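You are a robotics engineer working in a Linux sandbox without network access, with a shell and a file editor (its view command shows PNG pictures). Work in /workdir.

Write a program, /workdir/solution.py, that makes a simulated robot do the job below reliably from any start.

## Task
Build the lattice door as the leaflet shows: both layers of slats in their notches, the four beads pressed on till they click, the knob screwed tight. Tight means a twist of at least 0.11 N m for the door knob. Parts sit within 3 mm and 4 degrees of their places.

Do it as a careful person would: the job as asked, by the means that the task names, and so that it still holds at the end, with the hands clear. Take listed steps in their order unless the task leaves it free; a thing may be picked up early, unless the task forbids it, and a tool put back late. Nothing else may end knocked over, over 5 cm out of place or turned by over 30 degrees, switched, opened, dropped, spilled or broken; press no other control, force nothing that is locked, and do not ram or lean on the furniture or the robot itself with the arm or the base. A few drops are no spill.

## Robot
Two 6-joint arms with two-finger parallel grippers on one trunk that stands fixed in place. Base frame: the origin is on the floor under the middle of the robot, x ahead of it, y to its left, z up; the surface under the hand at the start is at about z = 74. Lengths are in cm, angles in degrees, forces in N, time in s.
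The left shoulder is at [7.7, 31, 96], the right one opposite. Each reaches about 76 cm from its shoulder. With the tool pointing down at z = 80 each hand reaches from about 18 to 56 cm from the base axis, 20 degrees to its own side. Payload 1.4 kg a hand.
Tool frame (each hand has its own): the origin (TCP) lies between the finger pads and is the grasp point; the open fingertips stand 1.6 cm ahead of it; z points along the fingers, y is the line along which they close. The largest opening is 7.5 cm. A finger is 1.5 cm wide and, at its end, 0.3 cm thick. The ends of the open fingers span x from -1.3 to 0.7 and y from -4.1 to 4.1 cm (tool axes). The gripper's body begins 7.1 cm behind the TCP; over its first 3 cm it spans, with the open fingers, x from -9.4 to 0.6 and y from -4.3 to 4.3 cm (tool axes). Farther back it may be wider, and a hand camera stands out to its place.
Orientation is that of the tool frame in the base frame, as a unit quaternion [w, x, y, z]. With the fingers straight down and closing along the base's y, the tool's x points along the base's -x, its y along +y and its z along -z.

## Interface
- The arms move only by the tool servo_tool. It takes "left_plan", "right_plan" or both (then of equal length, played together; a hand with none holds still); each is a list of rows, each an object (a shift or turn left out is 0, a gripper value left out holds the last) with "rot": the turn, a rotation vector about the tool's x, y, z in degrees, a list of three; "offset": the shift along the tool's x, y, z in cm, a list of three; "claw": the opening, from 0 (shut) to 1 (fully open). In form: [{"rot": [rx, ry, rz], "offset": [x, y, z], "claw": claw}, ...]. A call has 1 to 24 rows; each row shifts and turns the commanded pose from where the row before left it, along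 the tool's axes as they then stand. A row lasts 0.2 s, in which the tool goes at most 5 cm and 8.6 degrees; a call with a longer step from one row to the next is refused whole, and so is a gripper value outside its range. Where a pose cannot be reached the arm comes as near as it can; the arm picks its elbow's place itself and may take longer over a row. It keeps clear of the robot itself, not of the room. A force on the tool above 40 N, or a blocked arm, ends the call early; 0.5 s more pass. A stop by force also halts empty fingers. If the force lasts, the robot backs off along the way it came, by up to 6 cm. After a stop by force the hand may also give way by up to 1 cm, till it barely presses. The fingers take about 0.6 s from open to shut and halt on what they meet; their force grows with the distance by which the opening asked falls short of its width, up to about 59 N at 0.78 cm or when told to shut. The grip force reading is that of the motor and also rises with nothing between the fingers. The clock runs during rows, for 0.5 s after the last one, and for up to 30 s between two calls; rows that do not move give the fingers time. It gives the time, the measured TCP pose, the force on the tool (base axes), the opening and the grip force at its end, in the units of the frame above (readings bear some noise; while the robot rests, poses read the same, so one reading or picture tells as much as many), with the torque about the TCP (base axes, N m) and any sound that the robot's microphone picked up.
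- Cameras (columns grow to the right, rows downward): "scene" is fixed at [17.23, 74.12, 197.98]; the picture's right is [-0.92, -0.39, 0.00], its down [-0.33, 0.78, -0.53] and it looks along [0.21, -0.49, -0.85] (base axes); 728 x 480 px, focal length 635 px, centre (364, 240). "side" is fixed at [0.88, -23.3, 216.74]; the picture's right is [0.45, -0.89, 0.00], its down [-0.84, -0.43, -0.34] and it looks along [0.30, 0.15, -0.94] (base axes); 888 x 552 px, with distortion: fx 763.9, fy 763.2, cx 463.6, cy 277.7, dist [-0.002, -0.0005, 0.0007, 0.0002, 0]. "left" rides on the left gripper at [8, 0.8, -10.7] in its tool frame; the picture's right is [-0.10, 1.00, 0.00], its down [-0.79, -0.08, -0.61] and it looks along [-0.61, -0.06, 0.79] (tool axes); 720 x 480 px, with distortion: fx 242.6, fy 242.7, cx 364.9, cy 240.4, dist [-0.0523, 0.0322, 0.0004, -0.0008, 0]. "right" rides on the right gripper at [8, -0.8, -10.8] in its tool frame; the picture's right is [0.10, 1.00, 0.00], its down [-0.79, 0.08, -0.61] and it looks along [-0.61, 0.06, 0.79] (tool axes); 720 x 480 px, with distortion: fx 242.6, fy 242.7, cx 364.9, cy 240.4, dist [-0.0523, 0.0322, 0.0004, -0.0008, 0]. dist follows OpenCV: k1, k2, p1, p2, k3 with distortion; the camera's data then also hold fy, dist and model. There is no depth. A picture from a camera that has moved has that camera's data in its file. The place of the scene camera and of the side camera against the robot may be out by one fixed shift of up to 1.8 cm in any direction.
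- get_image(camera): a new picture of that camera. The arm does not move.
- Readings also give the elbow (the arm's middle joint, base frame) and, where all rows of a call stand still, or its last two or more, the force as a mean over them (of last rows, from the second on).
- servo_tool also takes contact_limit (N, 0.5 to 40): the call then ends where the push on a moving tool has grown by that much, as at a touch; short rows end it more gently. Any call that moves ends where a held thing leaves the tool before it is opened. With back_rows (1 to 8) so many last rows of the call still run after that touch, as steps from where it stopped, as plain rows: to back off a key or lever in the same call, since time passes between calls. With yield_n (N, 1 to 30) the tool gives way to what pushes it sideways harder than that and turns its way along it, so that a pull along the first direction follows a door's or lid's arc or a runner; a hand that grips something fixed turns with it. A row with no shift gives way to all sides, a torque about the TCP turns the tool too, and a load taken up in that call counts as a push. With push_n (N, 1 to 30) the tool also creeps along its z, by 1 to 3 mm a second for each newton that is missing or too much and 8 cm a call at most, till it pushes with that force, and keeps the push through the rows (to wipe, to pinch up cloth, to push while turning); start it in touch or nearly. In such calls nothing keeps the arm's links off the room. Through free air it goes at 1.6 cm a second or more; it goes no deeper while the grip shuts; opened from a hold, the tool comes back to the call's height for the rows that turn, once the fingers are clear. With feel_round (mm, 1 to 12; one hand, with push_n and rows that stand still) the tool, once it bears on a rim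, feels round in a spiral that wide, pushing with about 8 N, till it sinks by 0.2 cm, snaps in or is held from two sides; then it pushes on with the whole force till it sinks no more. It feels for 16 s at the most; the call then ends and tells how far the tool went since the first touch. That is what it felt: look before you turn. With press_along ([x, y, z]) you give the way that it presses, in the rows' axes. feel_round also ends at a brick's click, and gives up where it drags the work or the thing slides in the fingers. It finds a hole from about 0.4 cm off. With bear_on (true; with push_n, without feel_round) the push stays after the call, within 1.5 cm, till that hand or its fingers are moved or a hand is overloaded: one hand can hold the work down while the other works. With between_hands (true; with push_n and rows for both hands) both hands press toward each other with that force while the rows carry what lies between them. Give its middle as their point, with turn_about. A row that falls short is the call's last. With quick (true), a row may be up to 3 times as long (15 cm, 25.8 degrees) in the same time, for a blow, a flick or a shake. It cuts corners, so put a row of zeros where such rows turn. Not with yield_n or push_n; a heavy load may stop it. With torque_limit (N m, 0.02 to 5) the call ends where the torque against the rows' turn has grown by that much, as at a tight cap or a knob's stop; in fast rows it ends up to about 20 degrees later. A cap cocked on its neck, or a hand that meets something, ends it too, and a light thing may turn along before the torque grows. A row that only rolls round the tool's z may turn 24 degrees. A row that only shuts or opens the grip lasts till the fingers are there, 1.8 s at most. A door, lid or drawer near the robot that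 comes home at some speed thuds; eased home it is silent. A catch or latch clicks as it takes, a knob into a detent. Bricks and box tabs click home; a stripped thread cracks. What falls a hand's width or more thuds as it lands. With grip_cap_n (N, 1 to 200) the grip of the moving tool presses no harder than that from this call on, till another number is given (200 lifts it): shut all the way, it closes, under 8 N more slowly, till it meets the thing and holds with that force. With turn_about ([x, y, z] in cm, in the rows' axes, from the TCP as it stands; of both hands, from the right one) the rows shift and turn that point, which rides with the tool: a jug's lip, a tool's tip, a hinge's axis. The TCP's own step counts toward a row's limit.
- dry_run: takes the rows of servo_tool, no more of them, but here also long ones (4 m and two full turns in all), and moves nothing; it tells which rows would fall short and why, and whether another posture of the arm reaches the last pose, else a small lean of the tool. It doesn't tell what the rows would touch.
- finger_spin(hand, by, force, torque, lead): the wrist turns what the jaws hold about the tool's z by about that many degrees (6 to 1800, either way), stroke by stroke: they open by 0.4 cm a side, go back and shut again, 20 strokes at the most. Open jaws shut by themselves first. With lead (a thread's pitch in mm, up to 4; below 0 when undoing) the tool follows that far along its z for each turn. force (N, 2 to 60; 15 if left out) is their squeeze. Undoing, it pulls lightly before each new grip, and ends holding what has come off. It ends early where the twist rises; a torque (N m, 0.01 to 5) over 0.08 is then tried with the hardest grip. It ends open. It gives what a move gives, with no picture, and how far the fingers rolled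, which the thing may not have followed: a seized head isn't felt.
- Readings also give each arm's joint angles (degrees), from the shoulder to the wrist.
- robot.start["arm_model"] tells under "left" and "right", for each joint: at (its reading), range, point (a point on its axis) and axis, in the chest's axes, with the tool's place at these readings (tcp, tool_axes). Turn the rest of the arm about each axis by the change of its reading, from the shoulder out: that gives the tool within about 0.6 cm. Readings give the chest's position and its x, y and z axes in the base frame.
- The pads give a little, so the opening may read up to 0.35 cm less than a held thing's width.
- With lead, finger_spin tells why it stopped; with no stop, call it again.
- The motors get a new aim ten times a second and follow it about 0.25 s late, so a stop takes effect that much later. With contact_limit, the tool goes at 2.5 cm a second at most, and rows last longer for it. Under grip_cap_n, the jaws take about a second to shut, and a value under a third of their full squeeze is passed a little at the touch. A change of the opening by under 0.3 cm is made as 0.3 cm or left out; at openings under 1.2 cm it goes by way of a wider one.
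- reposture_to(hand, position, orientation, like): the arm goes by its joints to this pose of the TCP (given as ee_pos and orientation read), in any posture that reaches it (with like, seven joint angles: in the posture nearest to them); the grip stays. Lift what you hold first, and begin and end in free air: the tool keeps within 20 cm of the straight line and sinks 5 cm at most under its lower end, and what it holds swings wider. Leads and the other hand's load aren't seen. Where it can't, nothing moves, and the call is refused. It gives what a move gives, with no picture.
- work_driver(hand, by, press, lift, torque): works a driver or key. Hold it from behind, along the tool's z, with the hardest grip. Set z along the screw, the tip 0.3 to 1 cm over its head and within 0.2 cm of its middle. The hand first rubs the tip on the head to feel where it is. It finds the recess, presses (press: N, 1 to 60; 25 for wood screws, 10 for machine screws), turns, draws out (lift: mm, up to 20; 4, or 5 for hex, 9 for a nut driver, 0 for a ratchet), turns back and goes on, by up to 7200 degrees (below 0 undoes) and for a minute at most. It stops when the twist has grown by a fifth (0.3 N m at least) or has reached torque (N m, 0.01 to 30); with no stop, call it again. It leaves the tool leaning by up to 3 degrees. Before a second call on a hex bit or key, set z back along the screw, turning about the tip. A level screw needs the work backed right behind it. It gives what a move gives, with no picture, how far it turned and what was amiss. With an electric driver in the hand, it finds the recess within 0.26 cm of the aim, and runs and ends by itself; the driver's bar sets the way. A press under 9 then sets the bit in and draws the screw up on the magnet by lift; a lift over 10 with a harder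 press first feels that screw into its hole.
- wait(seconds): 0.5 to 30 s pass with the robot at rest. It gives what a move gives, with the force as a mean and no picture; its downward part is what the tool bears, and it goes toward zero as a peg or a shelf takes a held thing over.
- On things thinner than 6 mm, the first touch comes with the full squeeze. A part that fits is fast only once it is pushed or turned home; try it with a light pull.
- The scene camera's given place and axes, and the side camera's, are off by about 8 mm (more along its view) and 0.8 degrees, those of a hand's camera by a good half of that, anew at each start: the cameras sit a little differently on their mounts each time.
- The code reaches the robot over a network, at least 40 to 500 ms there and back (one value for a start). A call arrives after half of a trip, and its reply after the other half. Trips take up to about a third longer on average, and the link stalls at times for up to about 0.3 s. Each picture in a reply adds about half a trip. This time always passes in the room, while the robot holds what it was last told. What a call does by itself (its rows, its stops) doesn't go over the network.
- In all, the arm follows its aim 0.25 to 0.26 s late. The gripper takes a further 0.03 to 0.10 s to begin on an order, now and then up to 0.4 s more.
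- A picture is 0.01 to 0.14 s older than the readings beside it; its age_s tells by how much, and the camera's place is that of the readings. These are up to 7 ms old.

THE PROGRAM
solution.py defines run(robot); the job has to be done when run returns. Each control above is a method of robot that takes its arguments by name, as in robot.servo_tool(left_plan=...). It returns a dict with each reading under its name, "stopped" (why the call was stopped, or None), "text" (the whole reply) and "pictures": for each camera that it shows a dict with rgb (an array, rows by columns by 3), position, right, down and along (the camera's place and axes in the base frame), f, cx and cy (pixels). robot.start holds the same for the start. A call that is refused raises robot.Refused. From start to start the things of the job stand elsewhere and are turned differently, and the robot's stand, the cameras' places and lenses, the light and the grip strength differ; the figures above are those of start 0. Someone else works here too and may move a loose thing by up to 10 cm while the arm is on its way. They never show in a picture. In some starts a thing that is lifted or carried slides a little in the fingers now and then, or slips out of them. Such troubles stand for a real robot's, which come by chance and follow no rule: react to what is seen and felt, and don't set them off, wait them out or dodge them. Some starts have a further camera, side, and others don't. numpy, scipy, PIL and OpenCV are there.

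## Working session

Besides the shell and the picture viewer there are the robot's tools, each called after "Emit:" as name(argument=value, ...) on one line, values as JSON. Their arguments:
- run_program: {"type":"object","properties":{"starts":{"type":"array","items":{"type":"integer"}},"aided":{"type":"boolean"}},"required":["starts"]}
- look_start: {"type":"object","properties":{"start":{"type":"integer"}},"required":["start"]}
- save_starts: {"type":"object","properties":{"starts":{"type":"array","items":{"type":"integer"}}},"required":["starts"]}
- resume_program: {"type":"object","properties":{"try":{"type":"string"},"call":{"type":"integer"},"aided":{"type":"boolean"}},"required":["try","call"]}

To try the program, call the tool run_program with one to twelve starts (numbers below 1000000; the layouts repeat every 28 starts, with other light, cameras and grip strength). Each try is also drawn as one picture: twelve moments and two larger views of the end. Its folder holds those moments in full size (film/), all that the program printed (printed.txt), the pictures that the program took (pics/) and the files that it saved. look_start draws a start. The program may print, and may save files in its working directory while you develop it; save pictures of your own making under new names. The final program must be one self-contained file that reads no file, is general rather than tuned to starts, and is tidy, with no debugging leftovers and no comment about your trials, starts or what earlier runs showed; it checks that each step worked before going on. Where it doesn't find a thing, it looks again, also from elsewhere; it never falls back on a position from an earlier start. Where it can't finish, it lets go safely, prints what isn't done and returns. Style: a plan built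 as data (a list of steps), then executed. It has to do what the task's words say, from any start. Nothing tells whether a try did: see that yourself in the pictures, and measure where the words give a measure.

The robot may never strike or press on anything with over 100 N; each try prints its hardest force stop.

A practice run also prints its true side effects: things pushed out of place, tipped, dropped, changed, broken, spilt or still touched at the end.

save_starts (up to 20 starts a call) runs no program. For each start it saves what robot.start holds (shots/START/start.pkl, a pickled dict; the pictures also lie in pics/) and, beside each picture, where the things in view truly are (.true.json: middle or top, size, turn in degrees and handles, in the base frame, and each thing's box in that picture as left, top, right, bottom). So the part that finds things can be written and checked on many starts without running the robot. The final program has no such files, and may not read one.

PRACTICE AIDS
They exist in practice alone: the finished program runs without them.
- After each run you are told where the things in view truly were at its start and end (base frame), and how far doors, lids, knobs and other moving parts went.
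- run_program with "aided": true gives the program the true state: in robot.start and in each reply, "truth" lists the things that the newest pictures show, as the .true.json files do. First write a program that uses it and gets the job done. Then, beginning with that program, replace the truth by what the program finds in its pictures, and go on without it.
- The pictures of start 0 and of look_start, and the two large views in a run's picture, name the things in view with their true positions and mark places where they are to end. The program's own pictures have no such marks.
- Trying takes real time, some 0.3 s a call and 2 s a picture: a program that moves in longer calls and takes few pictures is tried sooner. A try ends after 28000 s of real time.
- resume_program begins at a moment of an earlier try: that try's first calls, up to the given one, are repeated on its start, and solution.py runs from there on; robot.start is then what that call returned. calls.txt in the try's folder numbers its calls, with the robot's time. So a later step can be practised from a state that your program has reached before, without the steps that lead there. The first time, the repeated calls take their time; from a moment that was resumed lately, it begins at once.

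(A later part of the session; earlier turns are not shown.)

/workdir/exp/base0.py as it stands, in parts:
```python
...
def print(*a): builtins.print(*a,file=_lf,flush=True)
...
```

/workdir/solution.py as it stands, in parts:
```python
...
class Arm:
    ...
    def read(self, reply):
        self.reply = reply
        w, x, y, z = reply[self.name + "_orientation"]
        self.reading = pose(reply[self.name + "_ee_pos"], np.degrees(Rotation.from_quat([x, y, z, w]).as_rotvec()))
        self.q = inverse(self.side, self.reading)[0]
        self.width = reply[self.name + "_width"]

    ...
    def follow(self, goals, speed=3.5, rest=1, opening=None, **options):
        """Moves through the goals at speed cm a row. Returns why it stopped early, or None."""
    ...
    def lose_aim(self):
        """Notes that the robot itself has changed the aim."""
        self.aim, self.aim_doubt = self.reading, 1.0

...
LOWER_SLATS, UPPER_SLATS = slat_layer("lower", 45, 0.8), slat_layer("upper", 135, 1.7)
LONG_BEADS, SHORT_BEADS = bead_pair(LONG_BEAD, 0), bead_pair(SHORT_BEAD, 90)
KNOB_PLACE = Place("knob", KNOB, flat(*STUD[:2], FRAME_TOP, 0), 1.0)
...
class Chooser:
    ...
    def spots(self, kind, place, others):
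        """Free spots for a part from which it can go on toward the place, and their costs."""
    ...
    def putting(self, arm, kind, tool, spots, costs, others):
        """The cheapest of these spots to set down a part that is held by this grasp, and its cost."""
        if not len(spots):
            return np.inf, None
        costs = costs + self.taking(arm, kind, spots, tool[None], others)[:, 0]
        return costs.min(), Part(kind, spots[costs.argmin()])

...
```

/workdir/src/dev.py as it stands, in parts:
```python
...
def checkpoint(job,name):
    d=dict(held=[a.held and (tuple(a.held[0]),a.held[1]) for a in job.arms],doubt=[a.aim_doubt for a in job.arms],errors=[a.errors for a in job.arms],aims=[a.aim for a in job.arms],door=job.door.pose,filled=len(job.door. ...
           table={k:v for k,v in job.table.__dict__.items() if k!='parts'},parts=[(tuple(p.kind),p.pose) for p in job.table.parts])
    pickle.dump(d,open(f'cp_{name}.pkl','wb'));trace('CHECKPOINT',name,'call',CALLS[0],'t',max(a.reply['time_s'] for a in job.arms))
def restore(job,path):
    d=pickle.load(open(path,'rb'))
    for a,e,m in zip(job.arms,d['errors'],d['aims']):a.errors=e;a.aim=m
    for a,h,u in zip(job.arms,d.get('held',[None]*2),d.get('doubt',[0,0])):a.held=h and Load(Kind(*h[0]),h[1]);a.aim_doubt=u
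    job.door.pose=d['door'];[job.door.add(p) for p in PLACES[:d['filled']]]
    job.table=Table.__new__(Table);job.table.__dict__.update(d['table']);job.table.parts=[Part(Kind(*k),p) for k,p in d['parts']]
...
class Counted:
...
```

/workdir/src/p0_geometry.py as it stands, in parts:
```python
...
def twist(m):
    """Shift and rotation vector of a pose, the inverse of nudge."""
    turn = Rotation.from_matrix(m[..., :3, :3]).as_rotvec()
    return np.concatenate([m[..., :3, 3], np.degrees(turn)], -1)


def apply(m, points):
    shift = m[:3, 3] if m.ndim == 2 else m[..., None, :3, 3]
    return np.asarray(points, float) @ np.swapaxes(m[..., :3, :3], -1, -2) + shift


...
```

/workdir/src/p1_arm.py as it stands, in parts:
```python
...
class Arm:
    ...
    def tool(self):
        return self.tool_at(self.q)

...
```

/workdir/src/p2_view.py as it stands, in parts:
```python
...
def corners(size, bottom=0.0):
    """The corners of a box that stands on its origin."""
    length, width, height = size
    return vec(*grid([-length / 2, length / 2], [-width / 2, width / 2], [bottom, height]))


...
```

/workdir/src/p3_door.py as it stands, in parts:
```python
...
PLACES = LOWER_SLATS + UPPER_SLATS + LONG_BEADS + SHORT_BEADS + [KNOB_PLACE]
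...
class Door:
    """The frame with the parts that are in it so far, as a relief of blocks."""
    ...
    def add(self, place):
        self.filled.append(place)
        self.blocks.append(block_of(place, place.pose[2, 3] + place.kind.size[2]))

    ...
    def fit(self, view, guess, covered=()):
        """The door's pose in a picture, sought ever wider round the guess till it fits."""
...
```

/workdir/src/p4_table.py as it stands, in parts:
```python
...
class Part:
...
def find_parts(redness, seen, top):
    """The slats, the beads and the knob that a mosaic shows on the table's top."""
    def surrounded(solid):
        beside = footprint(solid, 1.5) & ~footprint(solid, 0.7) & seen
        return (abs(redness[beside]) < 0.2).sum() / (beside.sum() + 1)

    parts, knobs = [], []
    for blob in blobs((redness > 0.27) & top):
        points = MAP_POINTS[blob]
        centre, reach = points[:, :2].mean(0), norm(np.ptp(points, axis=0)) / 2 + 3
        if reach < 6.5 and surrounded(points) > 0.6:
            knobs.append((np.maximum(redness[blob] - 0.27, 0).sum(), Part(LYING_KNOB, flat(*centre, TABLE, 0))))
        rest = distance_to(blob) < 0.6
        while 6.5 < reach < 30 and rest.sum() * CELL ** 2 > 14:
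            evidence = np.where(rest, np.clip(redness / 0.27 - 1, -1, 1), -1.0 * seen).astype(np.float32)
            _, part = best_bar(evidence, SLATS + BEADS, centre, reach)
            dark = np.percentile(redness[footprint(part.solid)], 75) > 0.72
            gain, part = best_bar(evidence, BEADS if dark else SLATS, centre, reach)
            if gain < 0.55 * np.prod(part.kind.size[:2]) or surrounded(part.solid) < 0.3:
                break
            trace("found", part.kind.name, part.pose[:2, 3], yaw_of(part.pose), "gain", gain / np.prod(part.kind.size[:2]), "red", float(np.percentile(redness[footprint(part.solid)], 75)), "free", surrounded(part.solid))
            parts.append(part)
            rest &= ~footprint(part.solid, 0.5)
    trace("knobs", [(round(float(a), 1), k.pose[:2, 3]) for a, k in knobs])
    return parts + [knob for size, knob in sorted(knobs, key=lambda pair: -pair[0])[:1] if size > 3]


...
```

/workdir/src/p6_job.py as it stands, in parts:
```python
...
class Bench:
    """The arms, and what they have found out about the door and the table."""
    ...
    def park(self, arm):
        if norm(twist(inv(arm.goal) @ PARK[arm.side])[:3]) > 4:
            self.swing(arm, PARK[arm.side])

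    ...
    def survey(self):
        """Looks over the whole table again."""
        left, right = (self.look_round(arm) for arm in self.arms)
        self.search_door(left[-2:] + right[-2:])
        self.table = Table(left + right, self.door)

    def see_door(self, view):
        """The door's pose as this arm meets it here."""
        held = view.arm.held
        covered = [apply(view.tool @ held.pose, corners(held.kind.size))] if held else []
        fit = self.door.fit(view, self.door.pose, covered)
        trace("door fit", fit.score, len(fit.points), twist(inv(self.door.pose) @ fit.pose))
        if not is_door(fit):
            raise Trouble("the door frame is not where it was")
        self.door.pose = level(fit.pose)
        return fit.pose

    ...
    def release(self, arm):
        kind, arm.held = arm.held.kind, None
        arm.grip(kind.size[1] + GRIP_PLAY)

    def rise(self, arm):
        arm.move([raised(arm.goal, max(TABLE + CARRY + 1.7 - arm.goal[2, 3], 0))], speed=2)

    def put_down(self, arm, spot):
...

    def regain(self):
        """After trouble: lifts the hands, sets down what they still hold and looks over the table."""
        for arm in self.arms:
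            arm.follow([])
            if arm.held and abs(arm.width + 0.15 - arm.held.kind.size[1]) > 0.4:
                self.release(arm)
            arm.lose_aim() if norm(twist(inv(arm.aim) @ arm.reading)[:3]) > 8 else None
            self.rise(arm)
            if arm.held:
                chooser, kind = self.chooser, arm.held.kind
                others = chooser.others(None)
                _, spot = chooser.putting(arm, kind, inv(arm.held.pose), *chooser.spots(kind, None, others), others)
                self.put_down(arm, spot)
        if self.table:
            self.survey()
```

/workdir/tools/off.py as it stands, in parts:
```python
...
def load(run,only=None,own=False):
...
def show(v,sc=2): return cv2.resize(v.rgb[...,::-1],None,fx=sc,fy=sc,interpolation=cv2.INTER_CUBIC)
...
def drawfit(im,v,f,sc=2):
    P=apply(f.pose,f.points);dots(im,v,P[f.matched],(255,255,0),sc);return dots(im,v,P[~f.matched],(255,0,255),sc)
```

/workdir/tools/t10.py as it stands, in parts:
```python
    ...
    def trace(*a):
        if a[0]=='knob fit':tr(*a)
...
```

View /workdir/start0/pics/000_scene.png

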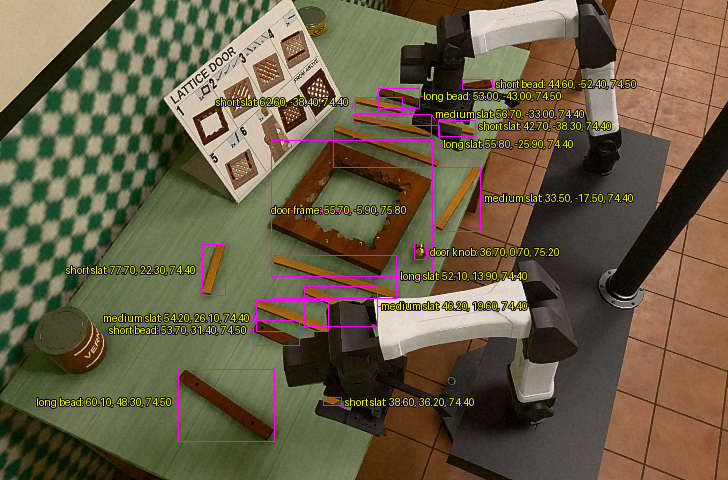

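```bash
cd /workdir; cat > src/p8_plan.py <<'EOF'


# ---------------------------------------------------------------- the plan

Step = namedtuple("Step", "name action")
PLAN = ([Step("find the frame and the parts", Bench.get_bearings), Step("draw the frame near", draw_door_near)]
        + [Step(f"lay one {place.name}", partial(lay_slat, place=place)) for place in LOWER_SLATS + UPPER_SLATS]
        + [Step(f"press on one {place.name}", partial(press_bead, place=place)) for place in LONG_BEADS + SHORT_BEADS]
        + [Step("bring the stud within reach", turn_stud_near),
           Step("screw the knob tight", partial(screw_knob, place=KNOB_PLACE))])
ATTEMPTS = 6


def carry_out(step, bench, troubles):
    """Does a step, looking afresh after each trouble. Returns whether it worked."""
    for attempt in range(ATTEMPTS):
        try:
            if attempt:
                bench.regain()
            step.action(bench)
            return True
        except troubles as trouble:
            print(f"{step.name}: {trouble}")
            trace("TROUBLE", step.name, traceback.format_exc()[-600:])
    return False


def run(robot):
    bench, troubles = Bench(Counted(robot)), (Trouble, robot.Refused)
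    first = resume(bench)
    for index, step in enumerate(PLAN):
        if index < first: continue
        if not carry_out(step, bench, troubles):
            print("Not done:", "; ".join(step.name for step in PLAN[index:]))
            break
        checkpoint(bench, index)
    else:
        print("The lattice door is built.")
    carry_out(Step("clear the hands", Bench.withdraw), bench, troubles)
EOF
python3 - <<'EOF'
import re
p='/workdir/src/p6_job.py';s=open(p).read()
old=s[s.index("    def regain(self):"):]
new='''    def empty_hands(self):
        """Lifts the hands and sets down what they still hold."""
        for arm in self.arms:
            arm.follow([])
            if arm.held and abs(arm.width + 0.15 - arm.held.kind.size[1]) > 0.4:
                self.release(arm)
            if norm(twist(inv(arm.aim) @ arm.reading)[:3]) > 12:
                arm.lose_aim()
            self.rise(arm)
            if arm.held:
                chooser, kind = self.chooser, arm.held.kind
                others = chooser.others(None)
                _, spot = chooser.putting(arm, kind, inv(arm.held.pose), *chooser.spots(kind, None, others), others)
                self.put_down(arm, spot)

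    def regain(self):
        self.empty_hands()
        if self.table:
            self.survey()

    def withdraw(self):
        self.empty_hands()
        for arm in self.arms:
            self.park(arm)
'''
s=s.replace(old,new);open(p,'w').write(s)
p='/workdir/src/p4_table.py';s=open(p).read()
s=s.replace("if gain < 0.55 * np.prod(part.kind.size[:2]) or surrounded(part.solid) < 0.3:","if gain < (0.72 if dark else 0.55) * np.prod(part.kind.size[:2]) or surrounded(part.solid) < 0.3:")
open(p,'w').write(s)
p='/workdir/src/dev.py';s=open(p).read()
s+='''RESUME=None
def resume(bench):
    if not RESUME:return 0
    restore(bench,f'/workdir/runs/{RESUME[0]}/cp_{RESUME[1]}.pkl');return RESUME[1]+1
'''
open(p,'w').write(s)
EOF
cat > build.sh <<'EOF'
#!/bin/sh
# ./build.sh [RUN CP]
cd /workdir; cat src/p0_geometry.py src/dev.py src/p[1-8]*.py > solution.py
[ -n "$1" ] && echo "RESUME=('$1',$2)" >> solution.py
python3 -m py_compile solution.py && wc -l solution.py
EOF
./build.sh; grep -h "^found" runs/023_start0/log.txt | head -16; cat tools/t10.py
```

```text
1598 solution.py
found medium slat [ 33.47 -17.67] 82.50 gain 0.92 red 0.57 free 0.97
found short slat [38.65 36.46] 55.50 gain 0.92 red 0.59 free 1.00
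found medium slat [46.23 19.72] 177.00 gain 0.89 red 0.56 free 1.00
found short slat [ 42.9  -38.47] 6.00 gain 0.94 red 0.59 free 1.00
found short bead [ 44.74 -52.62] 36.00 gain 1.04 red 0.96 free 1.00
found long slat [52.13 13.82] 3.00 gain 0.91 red 0.59 free 1.00
found long slat [ 55.96 -26.06] 178.50 gain 0.92 red 0.60 free 1.00
found long bead [ 53.24 -43.08] 0.00 gain 1.04 red 0.96 free 1.00
found medium slat [54.26 26.01] 0.00 gain 0.93 red 0.58 free 1.00
found short bead [54.01 31.43] 177.00 gain 1.03 red 0.96 free 1.00
found medium slat [ 56.97 -32.96] 6.00 gain 0.94 red 0.59 free 1.00
found long bead [60.29 48.38] 169.50 gain 1.04 red 0.97 free 1.00
found short slat [ 62.67 -38.58] 6.00 gain 0.92 red 0.57 free 0.99
found short slat [77.85 22.27] 106.50 gain 0.90 red 0.55 free 0.99
found short slat [38.79 36.22] 55.50 gain 0.91 red 0.59 free 1.00
found medium slat [44.69 55.1 ] 22.50 gain 0.91 red 0.58 free 1.00
exec(open('tools/off.py').read())
C=pickle.load(open('v/cal.pkl','rb'))
for n in C:
    arms,V=load(f'runs/010_start{n}')
    for a,e in zip(arms,C[n][0]):a.errors=e
    door=Door();door.pose=C[n][1]
    tr=trace
    def trace(*a):
        if a[0]=='knob fit':tr(*a)
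    t0=time.time();T=Table(V[:6]+V[12:18],door);trace=tr
    k=[p for p in T.parts if p.kind in KNOBS];t=things(n)[-1]
    print(n,len(T.parts),[(p.kind.name,p.pose[:2,3],round(float(yaw_of(p.pose)))) for p in k],t['centre'],int(wrap(t['yaw']+180)),'%.1fs'%(time.time()-t0), 'edge',MAP_X[T.top[:,cells(door.pose[:3,3])[1]].argmax()],'door',door.pose[:2,3])
    pickle.dump(dict(door=door.pose,errors=[a.errors for a in arms],table={k:v for k,v in T.__dict__.items() if k!='parts'},parts=[(tuple(p.kind),p.pose) for p in T.parts]),open(f'v/table{n}.pkl','wb'))
```

Emit:
run_program(starts=[11], aided=true)

```text
start 11: the program ran to its end; ended at 1047 s after 598 calls; force stops 0; side effects: none; picture: runs/024_start11/film.png
truly, at the start (base frame, cm): door frame middle [39.3, -6.1, 75.8], turned -90.0 degrees; long slat middle [44.7, 14.5, 74.4], turned -3.0 degrees; medium slat middle [41.0, 19.0, 74.4], turned 0.0 degrees; medium slat middle [46.1, 23.3, 74.4], turned -6.0 degrees; short slat middle [41.2, 28.5, 74.4], turned 7.0 degrees; short slat middle [47.2, 47.7, 74.4], turned 138.0 degrees; long slat middle [43.7, -24.5, 74.4], turned 0.0 degrees; medium slat middle [38.3, -28.9, 74.4], turned -5.0 degrees; medium slat middle [34.3, -35.7, 74.4], turned -3.0 degrees; short slat middle [56.9, -37.2, 74.4], turned -69.0 degrees; short slat middle [44.4, -59.5, 74.4], turned 177.0 degrees; long bead middle [43.0, 33.0, 74.5], turned 0.0 degrees; short bead middle [50.4, 38.3, 74.5], turned -94.0 degrees; long bead middle [40.6, -42.3, 74.5], turned -4.0 degrees; short bead middle [45.8, -47.8, 74.5], turned -90.0 degrees; door knob middle [34.1, 45.9, 75.2], turned -40.0 degrees
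truly, at the end (base frame, cm): door frame middle [39.2, -6.1, 75.8], turned -90.0 degrees; long slat middle [39.2, -5.9, 75.2], turned -45.0 degrees; medium slat middle [36.4, -3.0, 76.1], turned -135.0 degrees; medium slat middle [42.0, -3.0, 75.2], turned -45.0 degrees; short slat middle [33.5, -0.2, 76.1], turned 46.0 degrees; short slat middle [44.9, -0.2, 75.2], turned 135.0 degrees; long slat middle [39.3, -5.9, 76.1], turned 45.0 degrees; medium slat middle [42.1, -8.7, 76.1], turned 46.0 degrees; medium slat middle [36.4, -8.7, 75.2], turned -45.0 degrees; short slat middle [33.6, -11.6, 75.2], turned 136.0 degrees; short slat middle [44.9, -11.4, 76.1], turned -134.0 degrees; long bead middle [41.9, 24.8, 74.5], turned -45.0 degrees; short bead middle [50.4, 38.3, 74.5], turned -94.0 degrees; long bead middle [49.2, -5.7, 77.1], turned 90.0 degrees; short bead middle [45.8, -47.8, 74.5], turned -90.0 degrees; door knob middle [34.1, 45.9, 75.2], turned -40.0 degrees
lay one upper medium slat: the medium slat is not where it was
press on one long bead: the door frame is not where it was
press on one long bead: the long bead does not find its place
press on one long bead: the long bead does not find its place
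press on one long bead: the long bead does not find its place
press on one long bead: the long bead does not find its place
press on one long bead: the long bead does not find its place
Not done: press on one long bead; press on one long bead; press on one short bead; press on one short bead; bring the stud within reach; screw the knob tight
```

```bash
cd /workdir; L=runs/024_start11/log.txt; grep -E "CHECK|TRUTH|SLID|=====|near end" $L | cut -c1-230 | head -70
```

```text
CHECKPOINT 0 call 50 t 80.80
CHECKPOINT 1 call 50 t 80.80
===== lower long slat [0. 0.] long slat [44.89 14.54] 0.84 left [ 7.41  0.    1.72 -0.   10.   -0.  ]
near end [-3.36  0.03  1.16 -0.21  3.24  0.12]
near end [-0.23 -0.03  0.01 -0.12  4.5   0.07]
CHECK [(50, 0.84), (12, 1.0)] [-0.07  0.07 -0.05  0.51  0.03 -0.05]
TRUTH lower long slat [-0.04 -0.11 -0.05] yaw -0.00 tilt 0 z [74.8, 75.7] frame [39.3, -6.1, 75.8] -90.00
CHECKPOINT 2 call 71 t 118.80
===== lower medium slat [-2.83  2.83] medium slat [46.28 23.23] 0.91 left [ 3.41  0.    1.72 -0.   10.   -0.  ]
near end [-0.94  0.34  1.05 -0.02  4.68  0.08]
near end [-0.29  0.01  0.12 -0.04  6.02 -0.15]
CHECK [(50, 0.92), (17, 1.0)] [-0.14  0.04 -0.05 -0.9   0.02  0.08]
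TRUTH lower medium slat [-0.04 -0.15 -0.05] yaw -0.00 tilt 0 z [74.8, 75.7] frame [39.3, -6.1, 75.8] -90.00
CHECKPOINT 3 call 91 t 149.70
===== lower medium slat [ 2.83 -2.83] medium slat [ 34.39 -35.73] 0.96 right [ 3.3   0.    1.72 -0.    5.   -0.  ]
near end [-1.05 -0.3   1.01 -0.11  4.53  0.06]
near end [-0.   -0.01  0.09 -0.2   4.78 -0.31]
CHECK [(50, 0.86), (15, 1.0)] [-0.06  0.11 -0.06  0.67 -0.   -0.09]
TRUTH lower medium slat [-0.04  0.14 -0.05] yaw 0.00 tilt 0 z [74.8, 75.7] frame [39.3, -6.1, 75.8] -90.00
CHECKPOINT 4 call 112 t 184.50
===== lower short slat [-5.66  5.66] short slat [47.6  47.78] 1.49 left [-0.49  0.    1.72 -0.   15.   -0.  ]
near end [-0.9   0.29  1.17 -0.01  7.43 -0.02]
near end [-0.21  0.01  0.15  0.15  8.71  0.01]
CHECK [(50, 0.72), (41, 0.85)] [ 0.05 -0.02 -0.03 -0.67  0.02 -0.06]
TRUTH lower short slat [ 0.18  0.03 -0.05] yaw -1.00 tilt 0 z [74.8, 75.7] frame [39.2, -6.1, 75.8] -89.00
CHECKPOINT 5 call 133 t 219.60
===== lower short slat [ 5.66 -5.66] short slat [ 56.92 -37.03] 2.27 right [-0.9   0.    1.72 -0.   -5.   -0.  ]
near end [-1.19 -0.44  1.02 -0.03  7.4  -0.12]
near end [-0.09 -0.02 -0.1  -0.12  7.42 -0.23]
CHECK [(50, 0.8), (44, 0.91)] [ 0.06  0.07 -0.04  0.7   0.02  0.04]
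TRUTH lower short slat [-0.04  0.09 -0.05] yaw 0.00 tilt 0 z [74.8, 75.7] frame [39.2, -6.1, 75.8] -89.00
CHECKPOINT 6 call 155 t 260.60
===== upper long slat [0. 0.] long slat [ 43.79 -24.48] 0.77 right [ 7.41  0.    1.72 -0.   10.   -0.  ]
near end [-3.33  0.16  0.13  0.1   3.43 -0.16]
near end [-0.01  0.09 -0.12 -0.06  2.13 -0.4 ]
CHECK [(50, 1.0), (11, 0.45)] [ 0.    0.2   0.08  0.83  0.08 -1.06]
TRUTH upper long slat [-0.03 -0.04 -0.95] yaw -1.00 tilt 0 z [74.8, 75.7] frame [39.2, -6.1, 75.8] -89.00
CHECKPOINT 7 call 175 t 289.10
===== upper medium slat [-2.83 -2.83] medium slat [41.15 19.06] 0.88 left [ 3.41  0.    1.72 -0.   10.   -0.  ]
===== upper medium slat [-2.83 -2.83] medium slat [34.73 18.55] 1.20 left [ 3.3   0.    1.72 -0.    5.   -0.  ]
near end [-0.94 -0.2   0.29  0.01  4.39 -0.09]
near end [-0.    0.09 -0.12 -0.49  2.65 -0.06]
CHECK [(50, 1.0), (26, 1.0)] [ 0.02  0.07 -0.05  0.59  0.01 -0.05]
TRUTH upper medium slat [ 0.04 -0.08 -0.05] yaw 0.00 tilt 0 z [75.7, 76.6] frame [39.2, -6.1, 75.8] -89.00
CHECKPOINT 8 call 228 t 374.10
===== upper medium slat [2.83 2.83] medium slat [ 38.43 -29.04] 0.76 right [ 3.41  0.    1.72 -0.   10.   -0.  ]
load fit [ 0.82  0.5   0.07 -0.01  0.27] [ 0.9   1.   -0.26  0.03  1.72] [0.81 0.1  0.13 0.08 2.09] SLID
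near end [-0.86 -0.2   0.58 -0.18  4.35 -0.15]
near end [-0.26  0.1  -0.06 -0.24  3.01 -0.19]
CHECK [(50, 0.88), (17, 1.0)] [ 0.06  0.05 -0.04  0.72  0.05  0.16]
TRUTH upper medium slat [ 0.04  0.14 -0.05] yaw 1.00 tilt 0 z [75.7, 76.6] frame [39.2, -6.1, 75.8] -90.00
CHECKPOINT 9 call 249 t 406.70
===== upper short slat [-5.66 -5.66] short slat [41.42 28.49] 0.88 left [-0.59  0.    1.72 -0.   10.   -0.  ]
near end [-0.89  0.3   0.69  0.05  6.94  0.25]
near end [-0.21 -0.09 -0.1   0.29  4.06  0.29]
CHECK [(50, 1.0), (44, 1.0)] [-0.03 -0.02 -0.08 -0.57 -0.07  0.1 ]
TRUTH upper short slat [-0.11 -0.05 -0.05] yaw 1.00 tilt 0 z [75.7, 76.6] frame [39.2, -6.1, 75.8] -90.00
CHECKPOINT 10 call 271 t 444.00
===== upper short slat [5.66 5.66] short slat [ 44.29 -59.47] 1.64 right [-0.49  0.    1.72 -0.   15.   -0.  ]
near end [-0.83 -0.39  0.09 -0.45  7.1  -0.27]
near end [-0.11  0.02 -0.03 -0.18  3.98 -0.36]
CHECK [(50, 1.0), (37, 1.0)] [-0.04 -0.01 -0.05  0.73  0.01  0.15]
TRUTH upper short slat [-0.04  0.03 -0.05] yaw 1.00 tilt 0 z [75.7, 76.6] frame [39.2, -6.1, 75.8] -90.00
CHECKPOINT 11 call 292 t 479.10
===== long bead [ 0. 10.] long bead [ 41.06 -42.41] 1.79 right [ 4.31  0.    1.72 -0.   10.   -0.  ]
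===== long bead [ 0. 10.] long bead [43.23 32.91] 2.52 left [ 4.61  0.    1.72 -0.   25.   -0.  ]
===== long bead [ 0. 10.] long bead [42.33 25.04] 2.45 left [ 4.61  0.    1.72 -0.   25.   -0.  ]
===== long bead [ 0. 10.] long bead [42.15 25.04] 2.46 left [ 4.61  0.    1.72 -0.   25.   -0.  ]
===== long bead [ 0. 10.] long bead [42.12 24.82] 2.48 left [ 4.61  0.    1.72 -0.   25.   -0.  ]
===== long bead [ 0. 10.] long bead [42.18 24.77] 2.47 left [ 4.61  0.    1.72 -0.   25.   -0.  ]
```

```bash
cd /workdir; L=runs/024_start11/log.txt; n=$(grep -n "CHECKPOINT 11 " $L | cut -d: -f1); tail -n +$n $L | grep -v "^found" | cut -c1-200 | head -130
```

```text
CHECKPOINT 11 call 292 t 479.10
costs [1.97 2.75]
===== long bead [ 0. 10.] long bead [ 41.06 -42.41] 1.79 right [ 4.31  0.    1.72 -0.   10.   -0.  ]
right t 485 at [ 36.63 -42.14  82.55] lag [-0.13  0.04 -0.15] [ 0.04  0.5  -0.  ] w 3.45 
right t 486 at [ 36.63 -42.14  82.54] lag [-0.13  0.04 -0.16] [ 0.04  0.5  -0.  ] w 3.45 
view 78 right
bar fit 1.00 142 [ 0.39  0.05  0.01 -0.   -0.   -0.87]
right t 487 at [ 36.4  -42.15  77.36] lag [ 0.04 -0.    0.14] [-0.08  0.16 -0.18] w 3.45 
right t 489 at [ 36.38 -42.25  75.92] lag [ 0.01 -0.09  0.2 ] [ 0.04  0.15 -0.07] w 3.45 
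right t 490 at [ 36.4  -42.24  75.89] lag [ 0.03 -0.08  0.17] [ 0.03  0.04 -0.19] w 2.30 
right t 492 at [ 36.06 -42.12  82.31] lag [-0.31  0.03 -0.38] [-0.16  0.73 -0.05] w 2.30 
view 79 right
load fit [ 0.81  1.1  -0.    0.02  0.06] [ 0.8   1.1  -0.01  0.17  0.93] [ 0.8   1.1  -0.01  0.18  0.97] 
right t 495 at [ 49.27 -10.07  82.83] lag [ 0.03 -0.14 -0.07] [0.05 0.22 0.3 ] w 2.30 
right t 496 at [ 49.29 -10.08  80.21] lag [ 0.05 -0.15  0.11] [-0.05  0.15  0.14] w 2.30 
view 80 right
load fit [ 0.76  1.1  -0.    0.01  0.07] [ 0.78  1.1  -0.01  0.08  0.54] [ 0.79  1.1  -0.01  0.1   0.67] 
door fit 0.70 320 [-0.04  0.13  0.05 -0.12  0.24  0.03]
right t 498 at [ 49.28 -10.14  79.74] lag [-0.1  -0.23 -0.05] [-0.13  0.56  0.35] w 2.30 
over [ 0.24 -0.08  1.2  -0.21 -0.56 -0.32]
right t 500 at [49.41 -9.86 79.25] lag [0.04 0.05 1.14] [ 0.14 -0.41  0.05] w 2.30 
feel 0.25 [-0.06  0.04  0.78  0.15  0.39 -0.08]
right t 504 at [49.41 -9.99 78.72] lag [ 0.03 -0.08  0.62] [0.09 0.16 0.16] w 2.30 
feel 0.45 [ 0.09  0.04  0.21  0.05 -0.17 -0.17]
right t 506 at [ 49.37 -10.    78.64] lag [-0.03 -0.02  1.92] [0.17 0.24 0.15] w 2.30 
press 2 [ 7.2  -0.02  0.16 -7.    0.02  0.1 ] [5.6, 2.4, 7.8]
right t 507 at [49.36 -9.99 78.6 ] lag [-0.04 -0.02  2.88] [0.09 0.17 0.16] w 2.30 
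press 3 [ 7.19 -0.03  0.11 -7.01  0.01  0.07] [4.8, 1.7, 12.1]
right t 509 at [ 49.38 -10.    78.54] lag [-0.01 -0.03  3.82] [0.09 0.17 0.16] w 2.30 
press 4 [ 7.2  -0.01  0.05 -7.    0.03  0.01] [2.6, 1.4, 13.5]
right t 511 at [ 49.33 -10.    78.46] lag [-0.06 -0.03  4.73] [0.25 0.16 0.14] w 2.30 heard: snap
press 5 [ 7.2  -0.06 -0.03 -7.   -0.01 -0.08] [0.0, 0.1, 17.0]
right t 512 at [ 49.35 -10.02  78.43] lag [-0.04 -0.06  5.7 ] [0.25 0.16 0.14] w 2.30 
press 6 [ 7.22 -0.04 -0.06 -6.98  0.01 -0.11] [-6.1, -1.2, 19.1]
right t 514 at [49.34 -9.99 78.4 ] lag [-0.04 -0.03  6.68] [0.17 0.24 0.15] w 2.30 
press 7 [ 7.19 -0.05 -0.08 -7.01 -0.01 -0.14] [-10.8, -3.6, 23.2]
right t 516 at [ 49.43 -10.02  78.58] lag [ 0.02 -0.03 -0.14] [0.19 0.24 0.31] w 2.30 
right t 517 at [49.54 -9.95 78.58] lag [ 0.13  0.04 -0.14] [0.1  0.16 0.32] w 3.50 
right t 518 at [ 49.39 -10.2   82.06] lag [-0.02 -0.2  -0.62] [-0.46  0.42  0.37] w 3.50 
right t 522 at [46.29 -8.11 83.17] lag [ 0.06 -0.21 -0.41] [-0.18  0.42  0.13] w 7.50 
view 81 right
door fit 0.57 319 [ 0.03 -0.12  0.07  0.07  0.13  0.09]
TROUBLE press on one long bead Traceback (most recent call last):
  File "solution.py", line 1579, in carry_out
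    step.action(bench)
    ~~~~~~~~~~~^^^^^^^
  File "solution.py", line 1464, in press_bead
    seat.is_filled()
    ~~~~~~~~~~~~~~^^
  File "solution.py", line 1408, in is_filled
    self.door = self.bench.see_door(view)
                ~~~~~~~~~~~~~~~~~~~^^^^^^
  File "solution.py", line 1229, in see_door
    raise Trouble("the door frame is not where it was")
<run_path>.Trouble: the door frame is not where it was

left t 523 at [27.95 45.11 94.93] lag [-0.05  0.11 -0.06] [ 0.01 -0.04 -0.04] w 7.50 
left t 524 at [27.95 45.11 94.93] lag [-0.05  0.11 -0.06] [ 0.01 -0.04 -0.04] w 7.50 
right t 525 at [46.29 -8.1  83.19] lag [ 0.06 -0.2  -0.39] [-0.29  0.39  0.14] w 7.50 
right t 526 at [46.29 -8.09 83.19] lag [ 0.06 -0.19 -0.39] [-0.29  0.39  0.14] w 7.50 
right t 530 at [ 28.09 -45.08  94.87] lag [ 0.09 -0.08 -0.12] [-0.14  0.03  0.24] w 7.50 
left t 531 at [27.95 45.1  94.93] lag [-0.05  0.1  -0.06] [ 0.01 -0.04 -0.04] w 7.50 
view 82 left
left t 534 at [ 41.76  50.14 101.94] lag [-0.24  0.15 -0.06] [-0.19  0.24  0.18] w 7.50 
view 83 left
left t 537 at [ 41.96  23.89 101.84] lag [-0.04 -0.12 -0.17] [ 0.08  0.37 -0.17] w 7.50 
view 84 left
left t 540 at [27.91 22.01 94.98] lag [-0.09  0.01 -0.02] [ 0.17  0.09 -0.22] w 7.50 
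view 85 left
left t 542 at [27.75  4.04 94.96] lag [-0.25  0.03 -0.03] [ 0.18 -0.24 -0.08] w 7.50 
view 86 left
left t 544 at [ 37.65   3.97 100.56] lag [-0.36 -0.04 -0.45] [-0.1   0.75 -0.35] w 7.50 
view 87 left
left t 549 at [27.8  44.96 94.84] lag [-0.2  -0.04 -0.16] [-0.03  0.19 -0.04] w 7.50 
right t 550 at [ 28.07 -45.06  94.87] lag [ 0.07 -0.06 -0.12] [-0.14  0.03  0.24] w 7.50 
view 88 right
right t 552 at [ 41.7  -50.02 101.93] lag [-0.3  -0.01 -0.06] [ 0.36  0.49 -0.16] w 7.50 
view 89 right
right t 556 at [ 42.1  -23.88 101.83] lag [ 0.09  0.12 -0.16] [-0.1   0.53 -0.13] w 7.50 
view 90 right
right t 558 at [ 28.22 -22.08  94.99] lag [ 0.21 -0.07 -0.02] [ 0.06 -0.15  0.18] w 7.50 
view 91 right
right t 561 at [27.98 -4.04 94.92] lag [-0.02 -0.03 -0.08] [-0.07  0.19 -0.29] w 7.50 
view 92 right
right t 563 at [ 37.96  -3.99 100.61] lag [-0.04  0.02 -0.37] [-0.02  0.79  0.23] w 7.50 
view 93 right
door search 0.77 551 [39.13 -5.88 73.92] -89.68
knobs [(11.0, array([34.77, 46.16]))]
knob fit lying knob [ -0.29  -0.12 139.28] contrast 1.66 [849, 1182, 1303, 1302, 1301, 1181, 1177]
costs [2.77]
===== long bead [ 0. 10.] long bead [43.23 32.91] 2.52 left [ 4.61  0.    1.72 -0.   25.   -0.  ]
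right t 569 at [ 28.07 -44.94  94.94] lag [ 0.07  0.06 -0.05] [-0.11  0.15  0.24] w 7.50 
left t 572 at [38.41 32.91 82.87] lag [-0.21 -0.    0.16] [-0.13 -0.37 -0.11] w 3.50 
view 94 left
bar fit 0.87 142 [ 0.12 -0.1   0.01  0.   -0.01 -0.28]
left t 573 at [38.25 33.06 77.39] lag [-0.24  0.02  0.17] [-0.2  -0.26 -0.26] w 3.50 
left t 574 at [38.25 33.12 75.98] lag [-0.25  0.09  0.27] [-0.23 -0.15 -0.37] w 3.50 
left t 576 at [38.24 33.13 76.  ] lag [-0.26  0.1   0.29] [-0.26 -0.11 -0.01] w 2.27 
left t 578 at [37.83 33.11 82.42] lag [-0.67  0.07 -0.31] [-0.2   0.69 -0.27] w 2.27 
view 95 left
load fit [ 0.85  1.1   0.03  0.03 -0.19] [ 0.84  1.1   0.1   0.07 -0.49] [ 0.84  1.1   0.1   0.07 -0.5 ] 
left t 581 at [48.77 -0.8  82.96] lag [-0.31  0.19  0.02] [-0.15  0.24 -0.12] w 2.27 
left t 583 at [48.85 -0.79 80.17] lag [-0.23  0.2   0.03] [-0.02  0.26 -0.24] w 2.27 
view 96 left
load fit [0.79 0.7  0.02 0.04 0.02] [ 0.77  0.7   0.07  0.11 -0.03] [ 0.56  0.3  -4.17  0.34 -4.35] 
door fit 0.76 323 [-0.02  0.17  0.08  0.01  0.05  0.1 ]
left t 584 at [48.79 -0.8  79.8 ] lag [-0.45  0.17 -0.1 ] [ 0.28  0.42 -0.24] w 2.27 
over [ 0.2   0.45  1.18  0.33 -0.43  0.08]
left t 586 at [49.1  -1.01 79.53] lag [-0.13 -0.01  1.35] [-0.39 -0.17  0.1 ] w 2.27 
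feel 0.25 [-0.03  0.12  0.95 -0.39  0.17  0.09]
left t 590 at [49.18 -1.07 79.47] lag [-0.05 -0.07  1.3 ] [-0.22 -0.42 -0.2 ] w 2.27 
feel 0.45 [-0.1   0.03  0.92 -0.1   0.42  0.29]
left t 594 at [49.37 -1.31 79.53] lag [ 0.14 -0.31  1.38] [-0.71 -0.99  0.17] w 2.27 
feel 0.65 [-0.37 -0.16  1.03 -0.69  0.99  0.18]
left t 600 at [49.6  -1.71 79.46] lag [-0.08 -0.27  1.31] [-0.53 -0.75 -0.04] w 2.27 
left t 602 at [49.58 -1.64 79.59] lag [ 0.35 -0.64  1.46] [-1.46 -1.35  0.52] w 2.27 
feel 0.85 [-0.71 -0.4   1.11 -1.51  1.34  0.2 ]
left t 607 at [49.7  -1.86 79.5 ] lag [-0.12 -0.28  1.34] [-0.72 -0.83  0.17] w 2.27 
left t 610 at [49.69 -1.72 79.61] lag [ 0.46 -0.72  1.49] [-1.52 -1.6   0.62] w 2.27 
feel 1.10 [-0.8  -0.51  1.16 -1.6   1.6   0.15]
left t 615 at [49.67 -2.22 79.49] lag [-0.12 -0.28  1.34] [-0.69 -0.91  0.08] w 2.27 
left t 618 at [49.76 -1.97 79.61] lag [ 0.53 -0.97  1.51] [-1.68 -1.96  0.66] w 2.27 
feel None [-1.06 -0.58  1.19 -1.76  1.95  0.19]
TROUBLE press on one long bead Traceback (most recent call last):
  File "solution.py", line 1579, in carry_out
    step.action(bench)
    ~~~~~~~~~~~^^^^^^^
  File "solution.py", line 1450, in press_bead
    over = seat.feel_in(0.45)
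  File "solution.py", line 1396, in feel_in
```

```bash
cd /workdir; cat > tools/u1.py <<'EOF'
exec(open('tools/off.py').read())
run=sys.argv[1];cp=sys.argv[2];nums=list(map(int,sys.argv[3].split(',')));filled=list(map(int,sys.argv[4].split(',')))
arms,V=load(run,nums,own=True);ims=[]
d=pickle.load(open(f'{run}/cp_{cp}.pkl','rb'))
for v,n in zip(V,filled):
    D=Door();D.pose=d['door'];[D.add(p) for p in PLACES[:n]]
    cov=[apply(v.tool@v.held[1],corners(v.held[0][1]))] if v.held else []
    f=D.fit(v,D.pose,cov);print(v.number,f.score,len(f.points),twist(inv(D.pose)@f.pose))
    ims.append(drawfit(show(v),v,f))
cv2.imwrite('v/a.png',np.vstack(ims))
EOF
python3 tools/u1.py runs/024_start11 11 80,81 10,11
```

```text
80 0.696875 320 [-0.04  0.13  0.05 -0.12  0.24  0.03]
81 0.8071748878923767 223 [-0.01  0.02  0.07  0.07  0.13  0.13]
```

View /workdir/v/a.png

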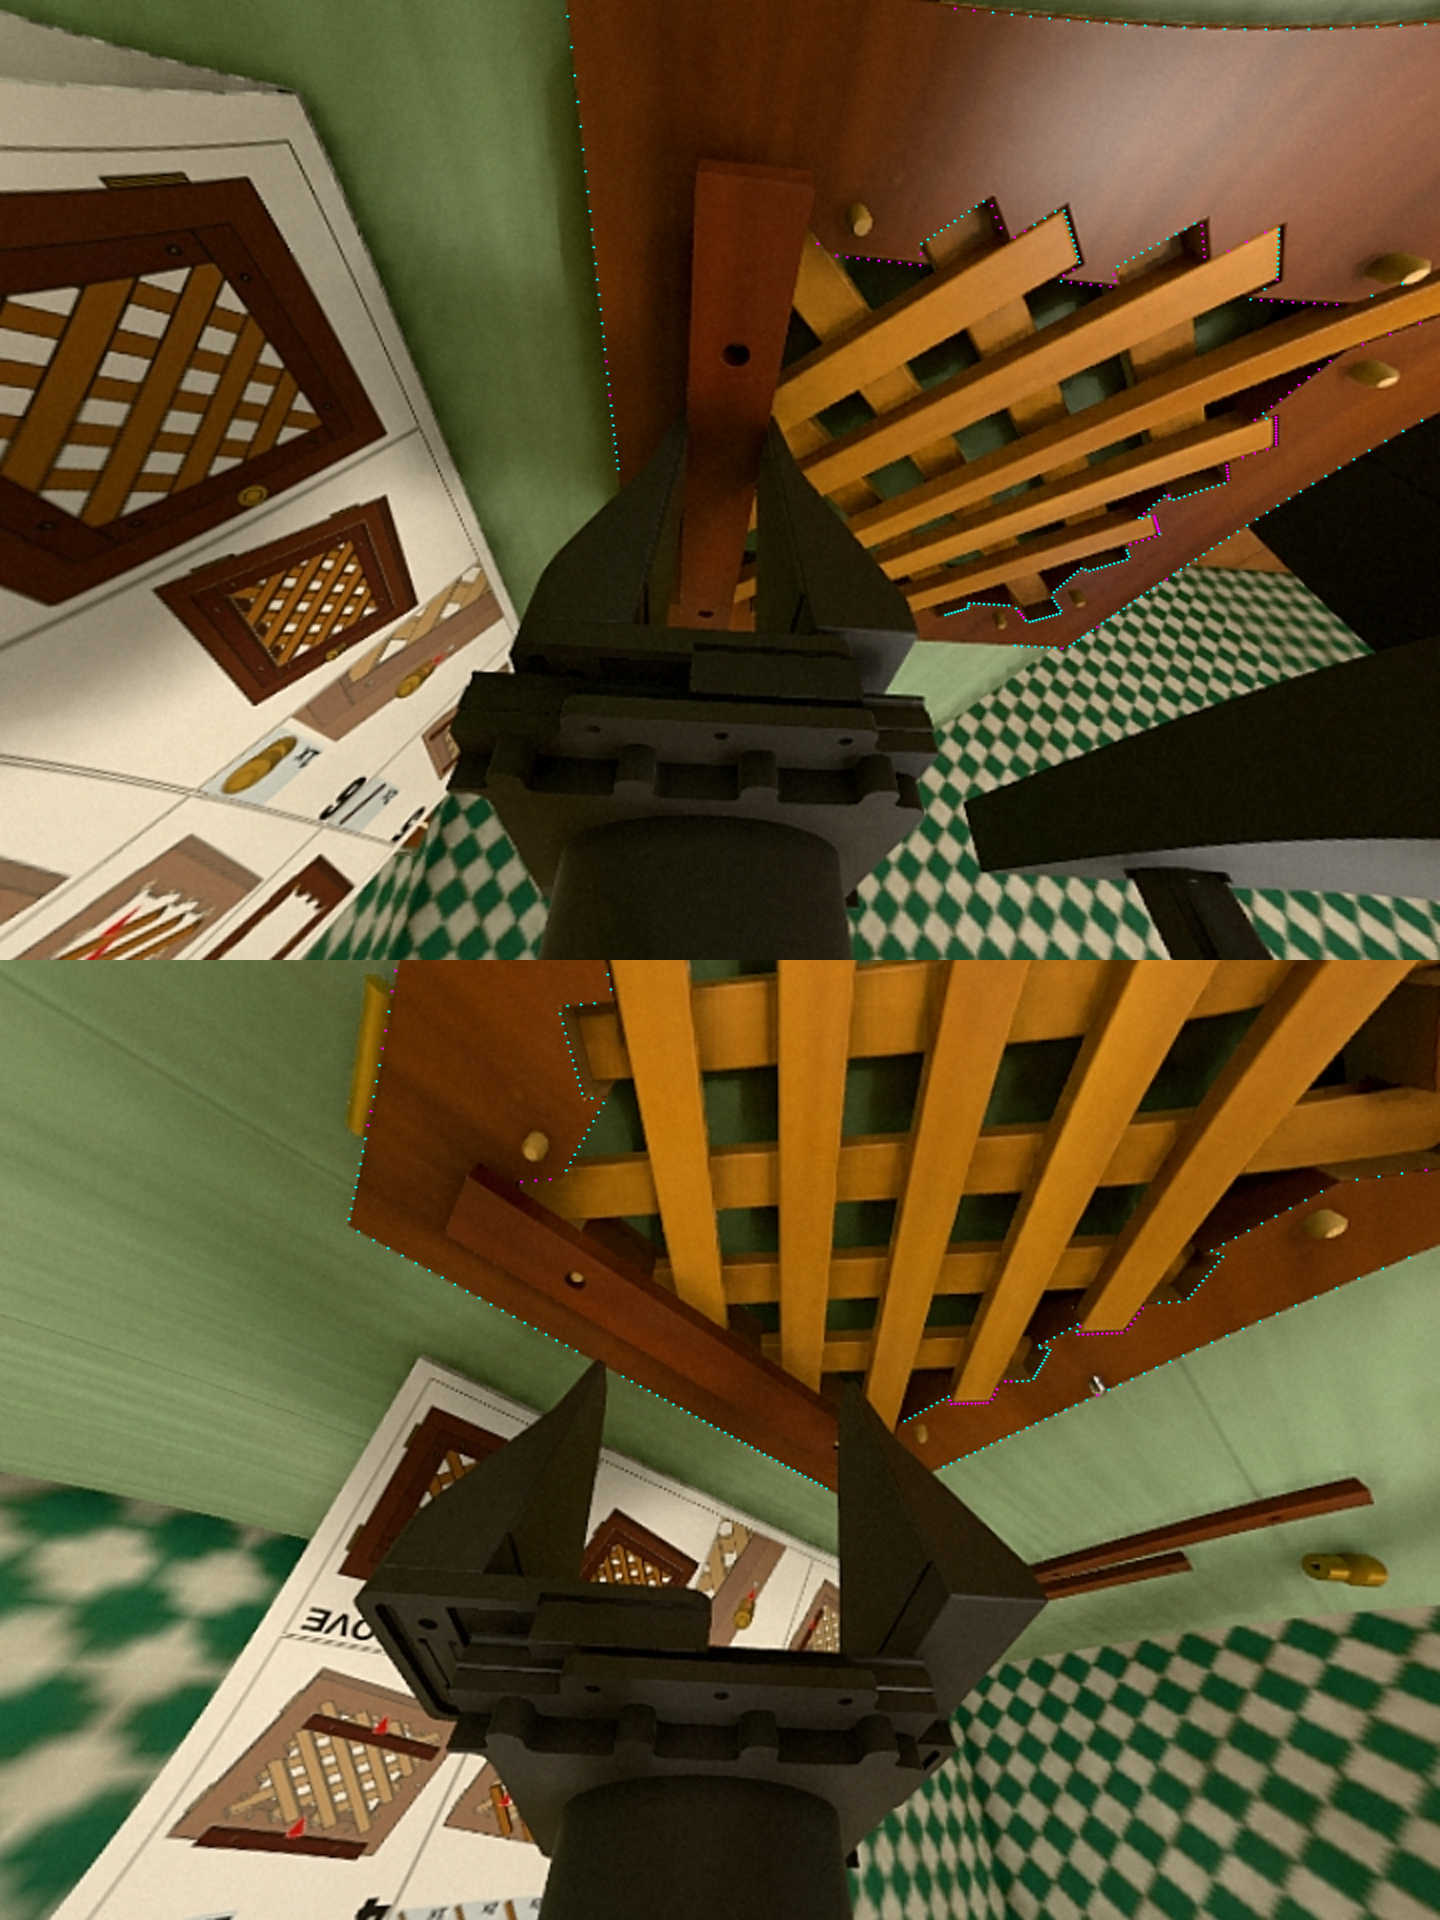

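```bash
cd /workdir; python3 - <<'EOF'
p='/workdir/src/p6_job.py';s=open(p).read()
s=s.replace('''    def see_door(self, view):
        """The door's pose as this arm meets it here."""
        held = view.arm.held
        covered = [apply(view.tool @ held.pose, corners(held.kind.size))] if held else []
        fit = self.door.fit(view, self.door.pose, covered)
''','''    def see_door(self, view, *covered):
        """The door's pose as this arm meets it here; these solids may hide some of it."""
        held = view.arm.held
        if held:
            covered += (apply(view.tool @ held.pose, corners(held.kind.size)),)
        fit = self.door.fit(view, self.door.pose, covered)
''')
open(p,'w').write(s)
p='/workdir/src/p7_steps.py';s=open(p).read()
s=s.replace('''        self.door = self.bench.see_door(view)
        fit = view.fit(partial(bar_edges, size, outline''','''        self.door = self.bench.see_door(view, *[apply(self.pose, corners(size))] * (self.place.kind in BEADS))
        fit = view.fit(partial(bar_edges, size, outline''')
open(p,'w').write(s)
EOF
./build.sh 024_start11 11
```

```text
1600 solution.py
```

Emit:
resume_program(try="024_start11", call=292, aided=true)

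```text
start 11: the program ran to its end; ended at 1158 s after 348 calls; force stops 0; side effects: none; picture: runs/025_start11/film.png
truly, at the start (base frame, cm): door frame middle [39.3, -6.1, 75.8], turned -90.0 degrees; long slat middle [44.7, 14.5, 74.4], turned -3.0 degrees; medium slat middle [41.0, 19.0, 74.4], turned 0.0 degrees; medium slat middle [46.1, 23.3, 74.4], turned -6.0 degrees; short slat middle [41.2, 28.5, 74.4], turned 7.0 degrees; short slat middle [47.2, 47.7, 74.4], turned 138.0 degrees; long slat middle [43.7, -24.5, 74.4], turned 0.0 degrees; medium slat middle [38.3, -28.9, 74.4], turned -5.0 degrees; medium slat middle [34.3, -35.7, 74.4], turned -3.0 degrees; short slat middle [56.9, -37.2, 74.4], turned -69.0 degrees; short slat middle [44.4, -59.5, 74.4], turned 177.0 degrees; long bead middle [43.0, 33.0, 74.5], turned 0.0 degrees; short bead middle [50.4, 38.3, 74.5], turned -94.0 degrees; long bead middle [40.6, -42.3, 74.5], turned -4.0 degrees; short bead middle [45.8, -47.8, 74.5], turned -90.0 degrees; door knob middle [34.1, 45.9, 75.2], turned -40.0 degrees
truly, at the end (base frame, cm): door frame middle [39.3, -6.1, 75.8], turned -90.0 degrees; long slat middle [39.3, -5.8, 75.2], turned -45.0 degrees; medium slat middle [36.4, -2.9, 76.1], turned -135.0 degrees; medium slat middle [42.1, -3.0, 75.2], turned -45.0 degrees; short slat middle [33.6, -0.1, 76.1], turned 45.0 degrees; short slat middle [45.0, -0.1, 75.2], turned 135.0 degrees; long slat middle [39.3, -5.8, 76.1], turned 45.0 degrees; medium slat middle [42.1, -8.6, 76.1], turned 45.0 degrees; medium slat middle [36.5, -8.7, 75.2], turned -45.0 degrees; short slat middle [33.7, -11.5, 75.2], turned 135.0 degrees; short slat middle [45.0,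 -11.4, 76.1], turned -135.0 degrees; long bead middle [29.3, -5.8, 77.1], turned -90.0 degrees; short bead middle [39.3, 4.2, 77.1], turned -90.0 degrees; long bead middle [49.3, -5.7, 77.1], turned 90.0 degrees; short bead middle [39.3, -15.8, 77.1], turned -90.0 degrees; door knob middle [39.3, 7.0, 78.3], turned -75.0 degrees
press on one short bead: the short bead does not find its place
press on one short bead: the short bead does not find its place
The lattice door is built.
```

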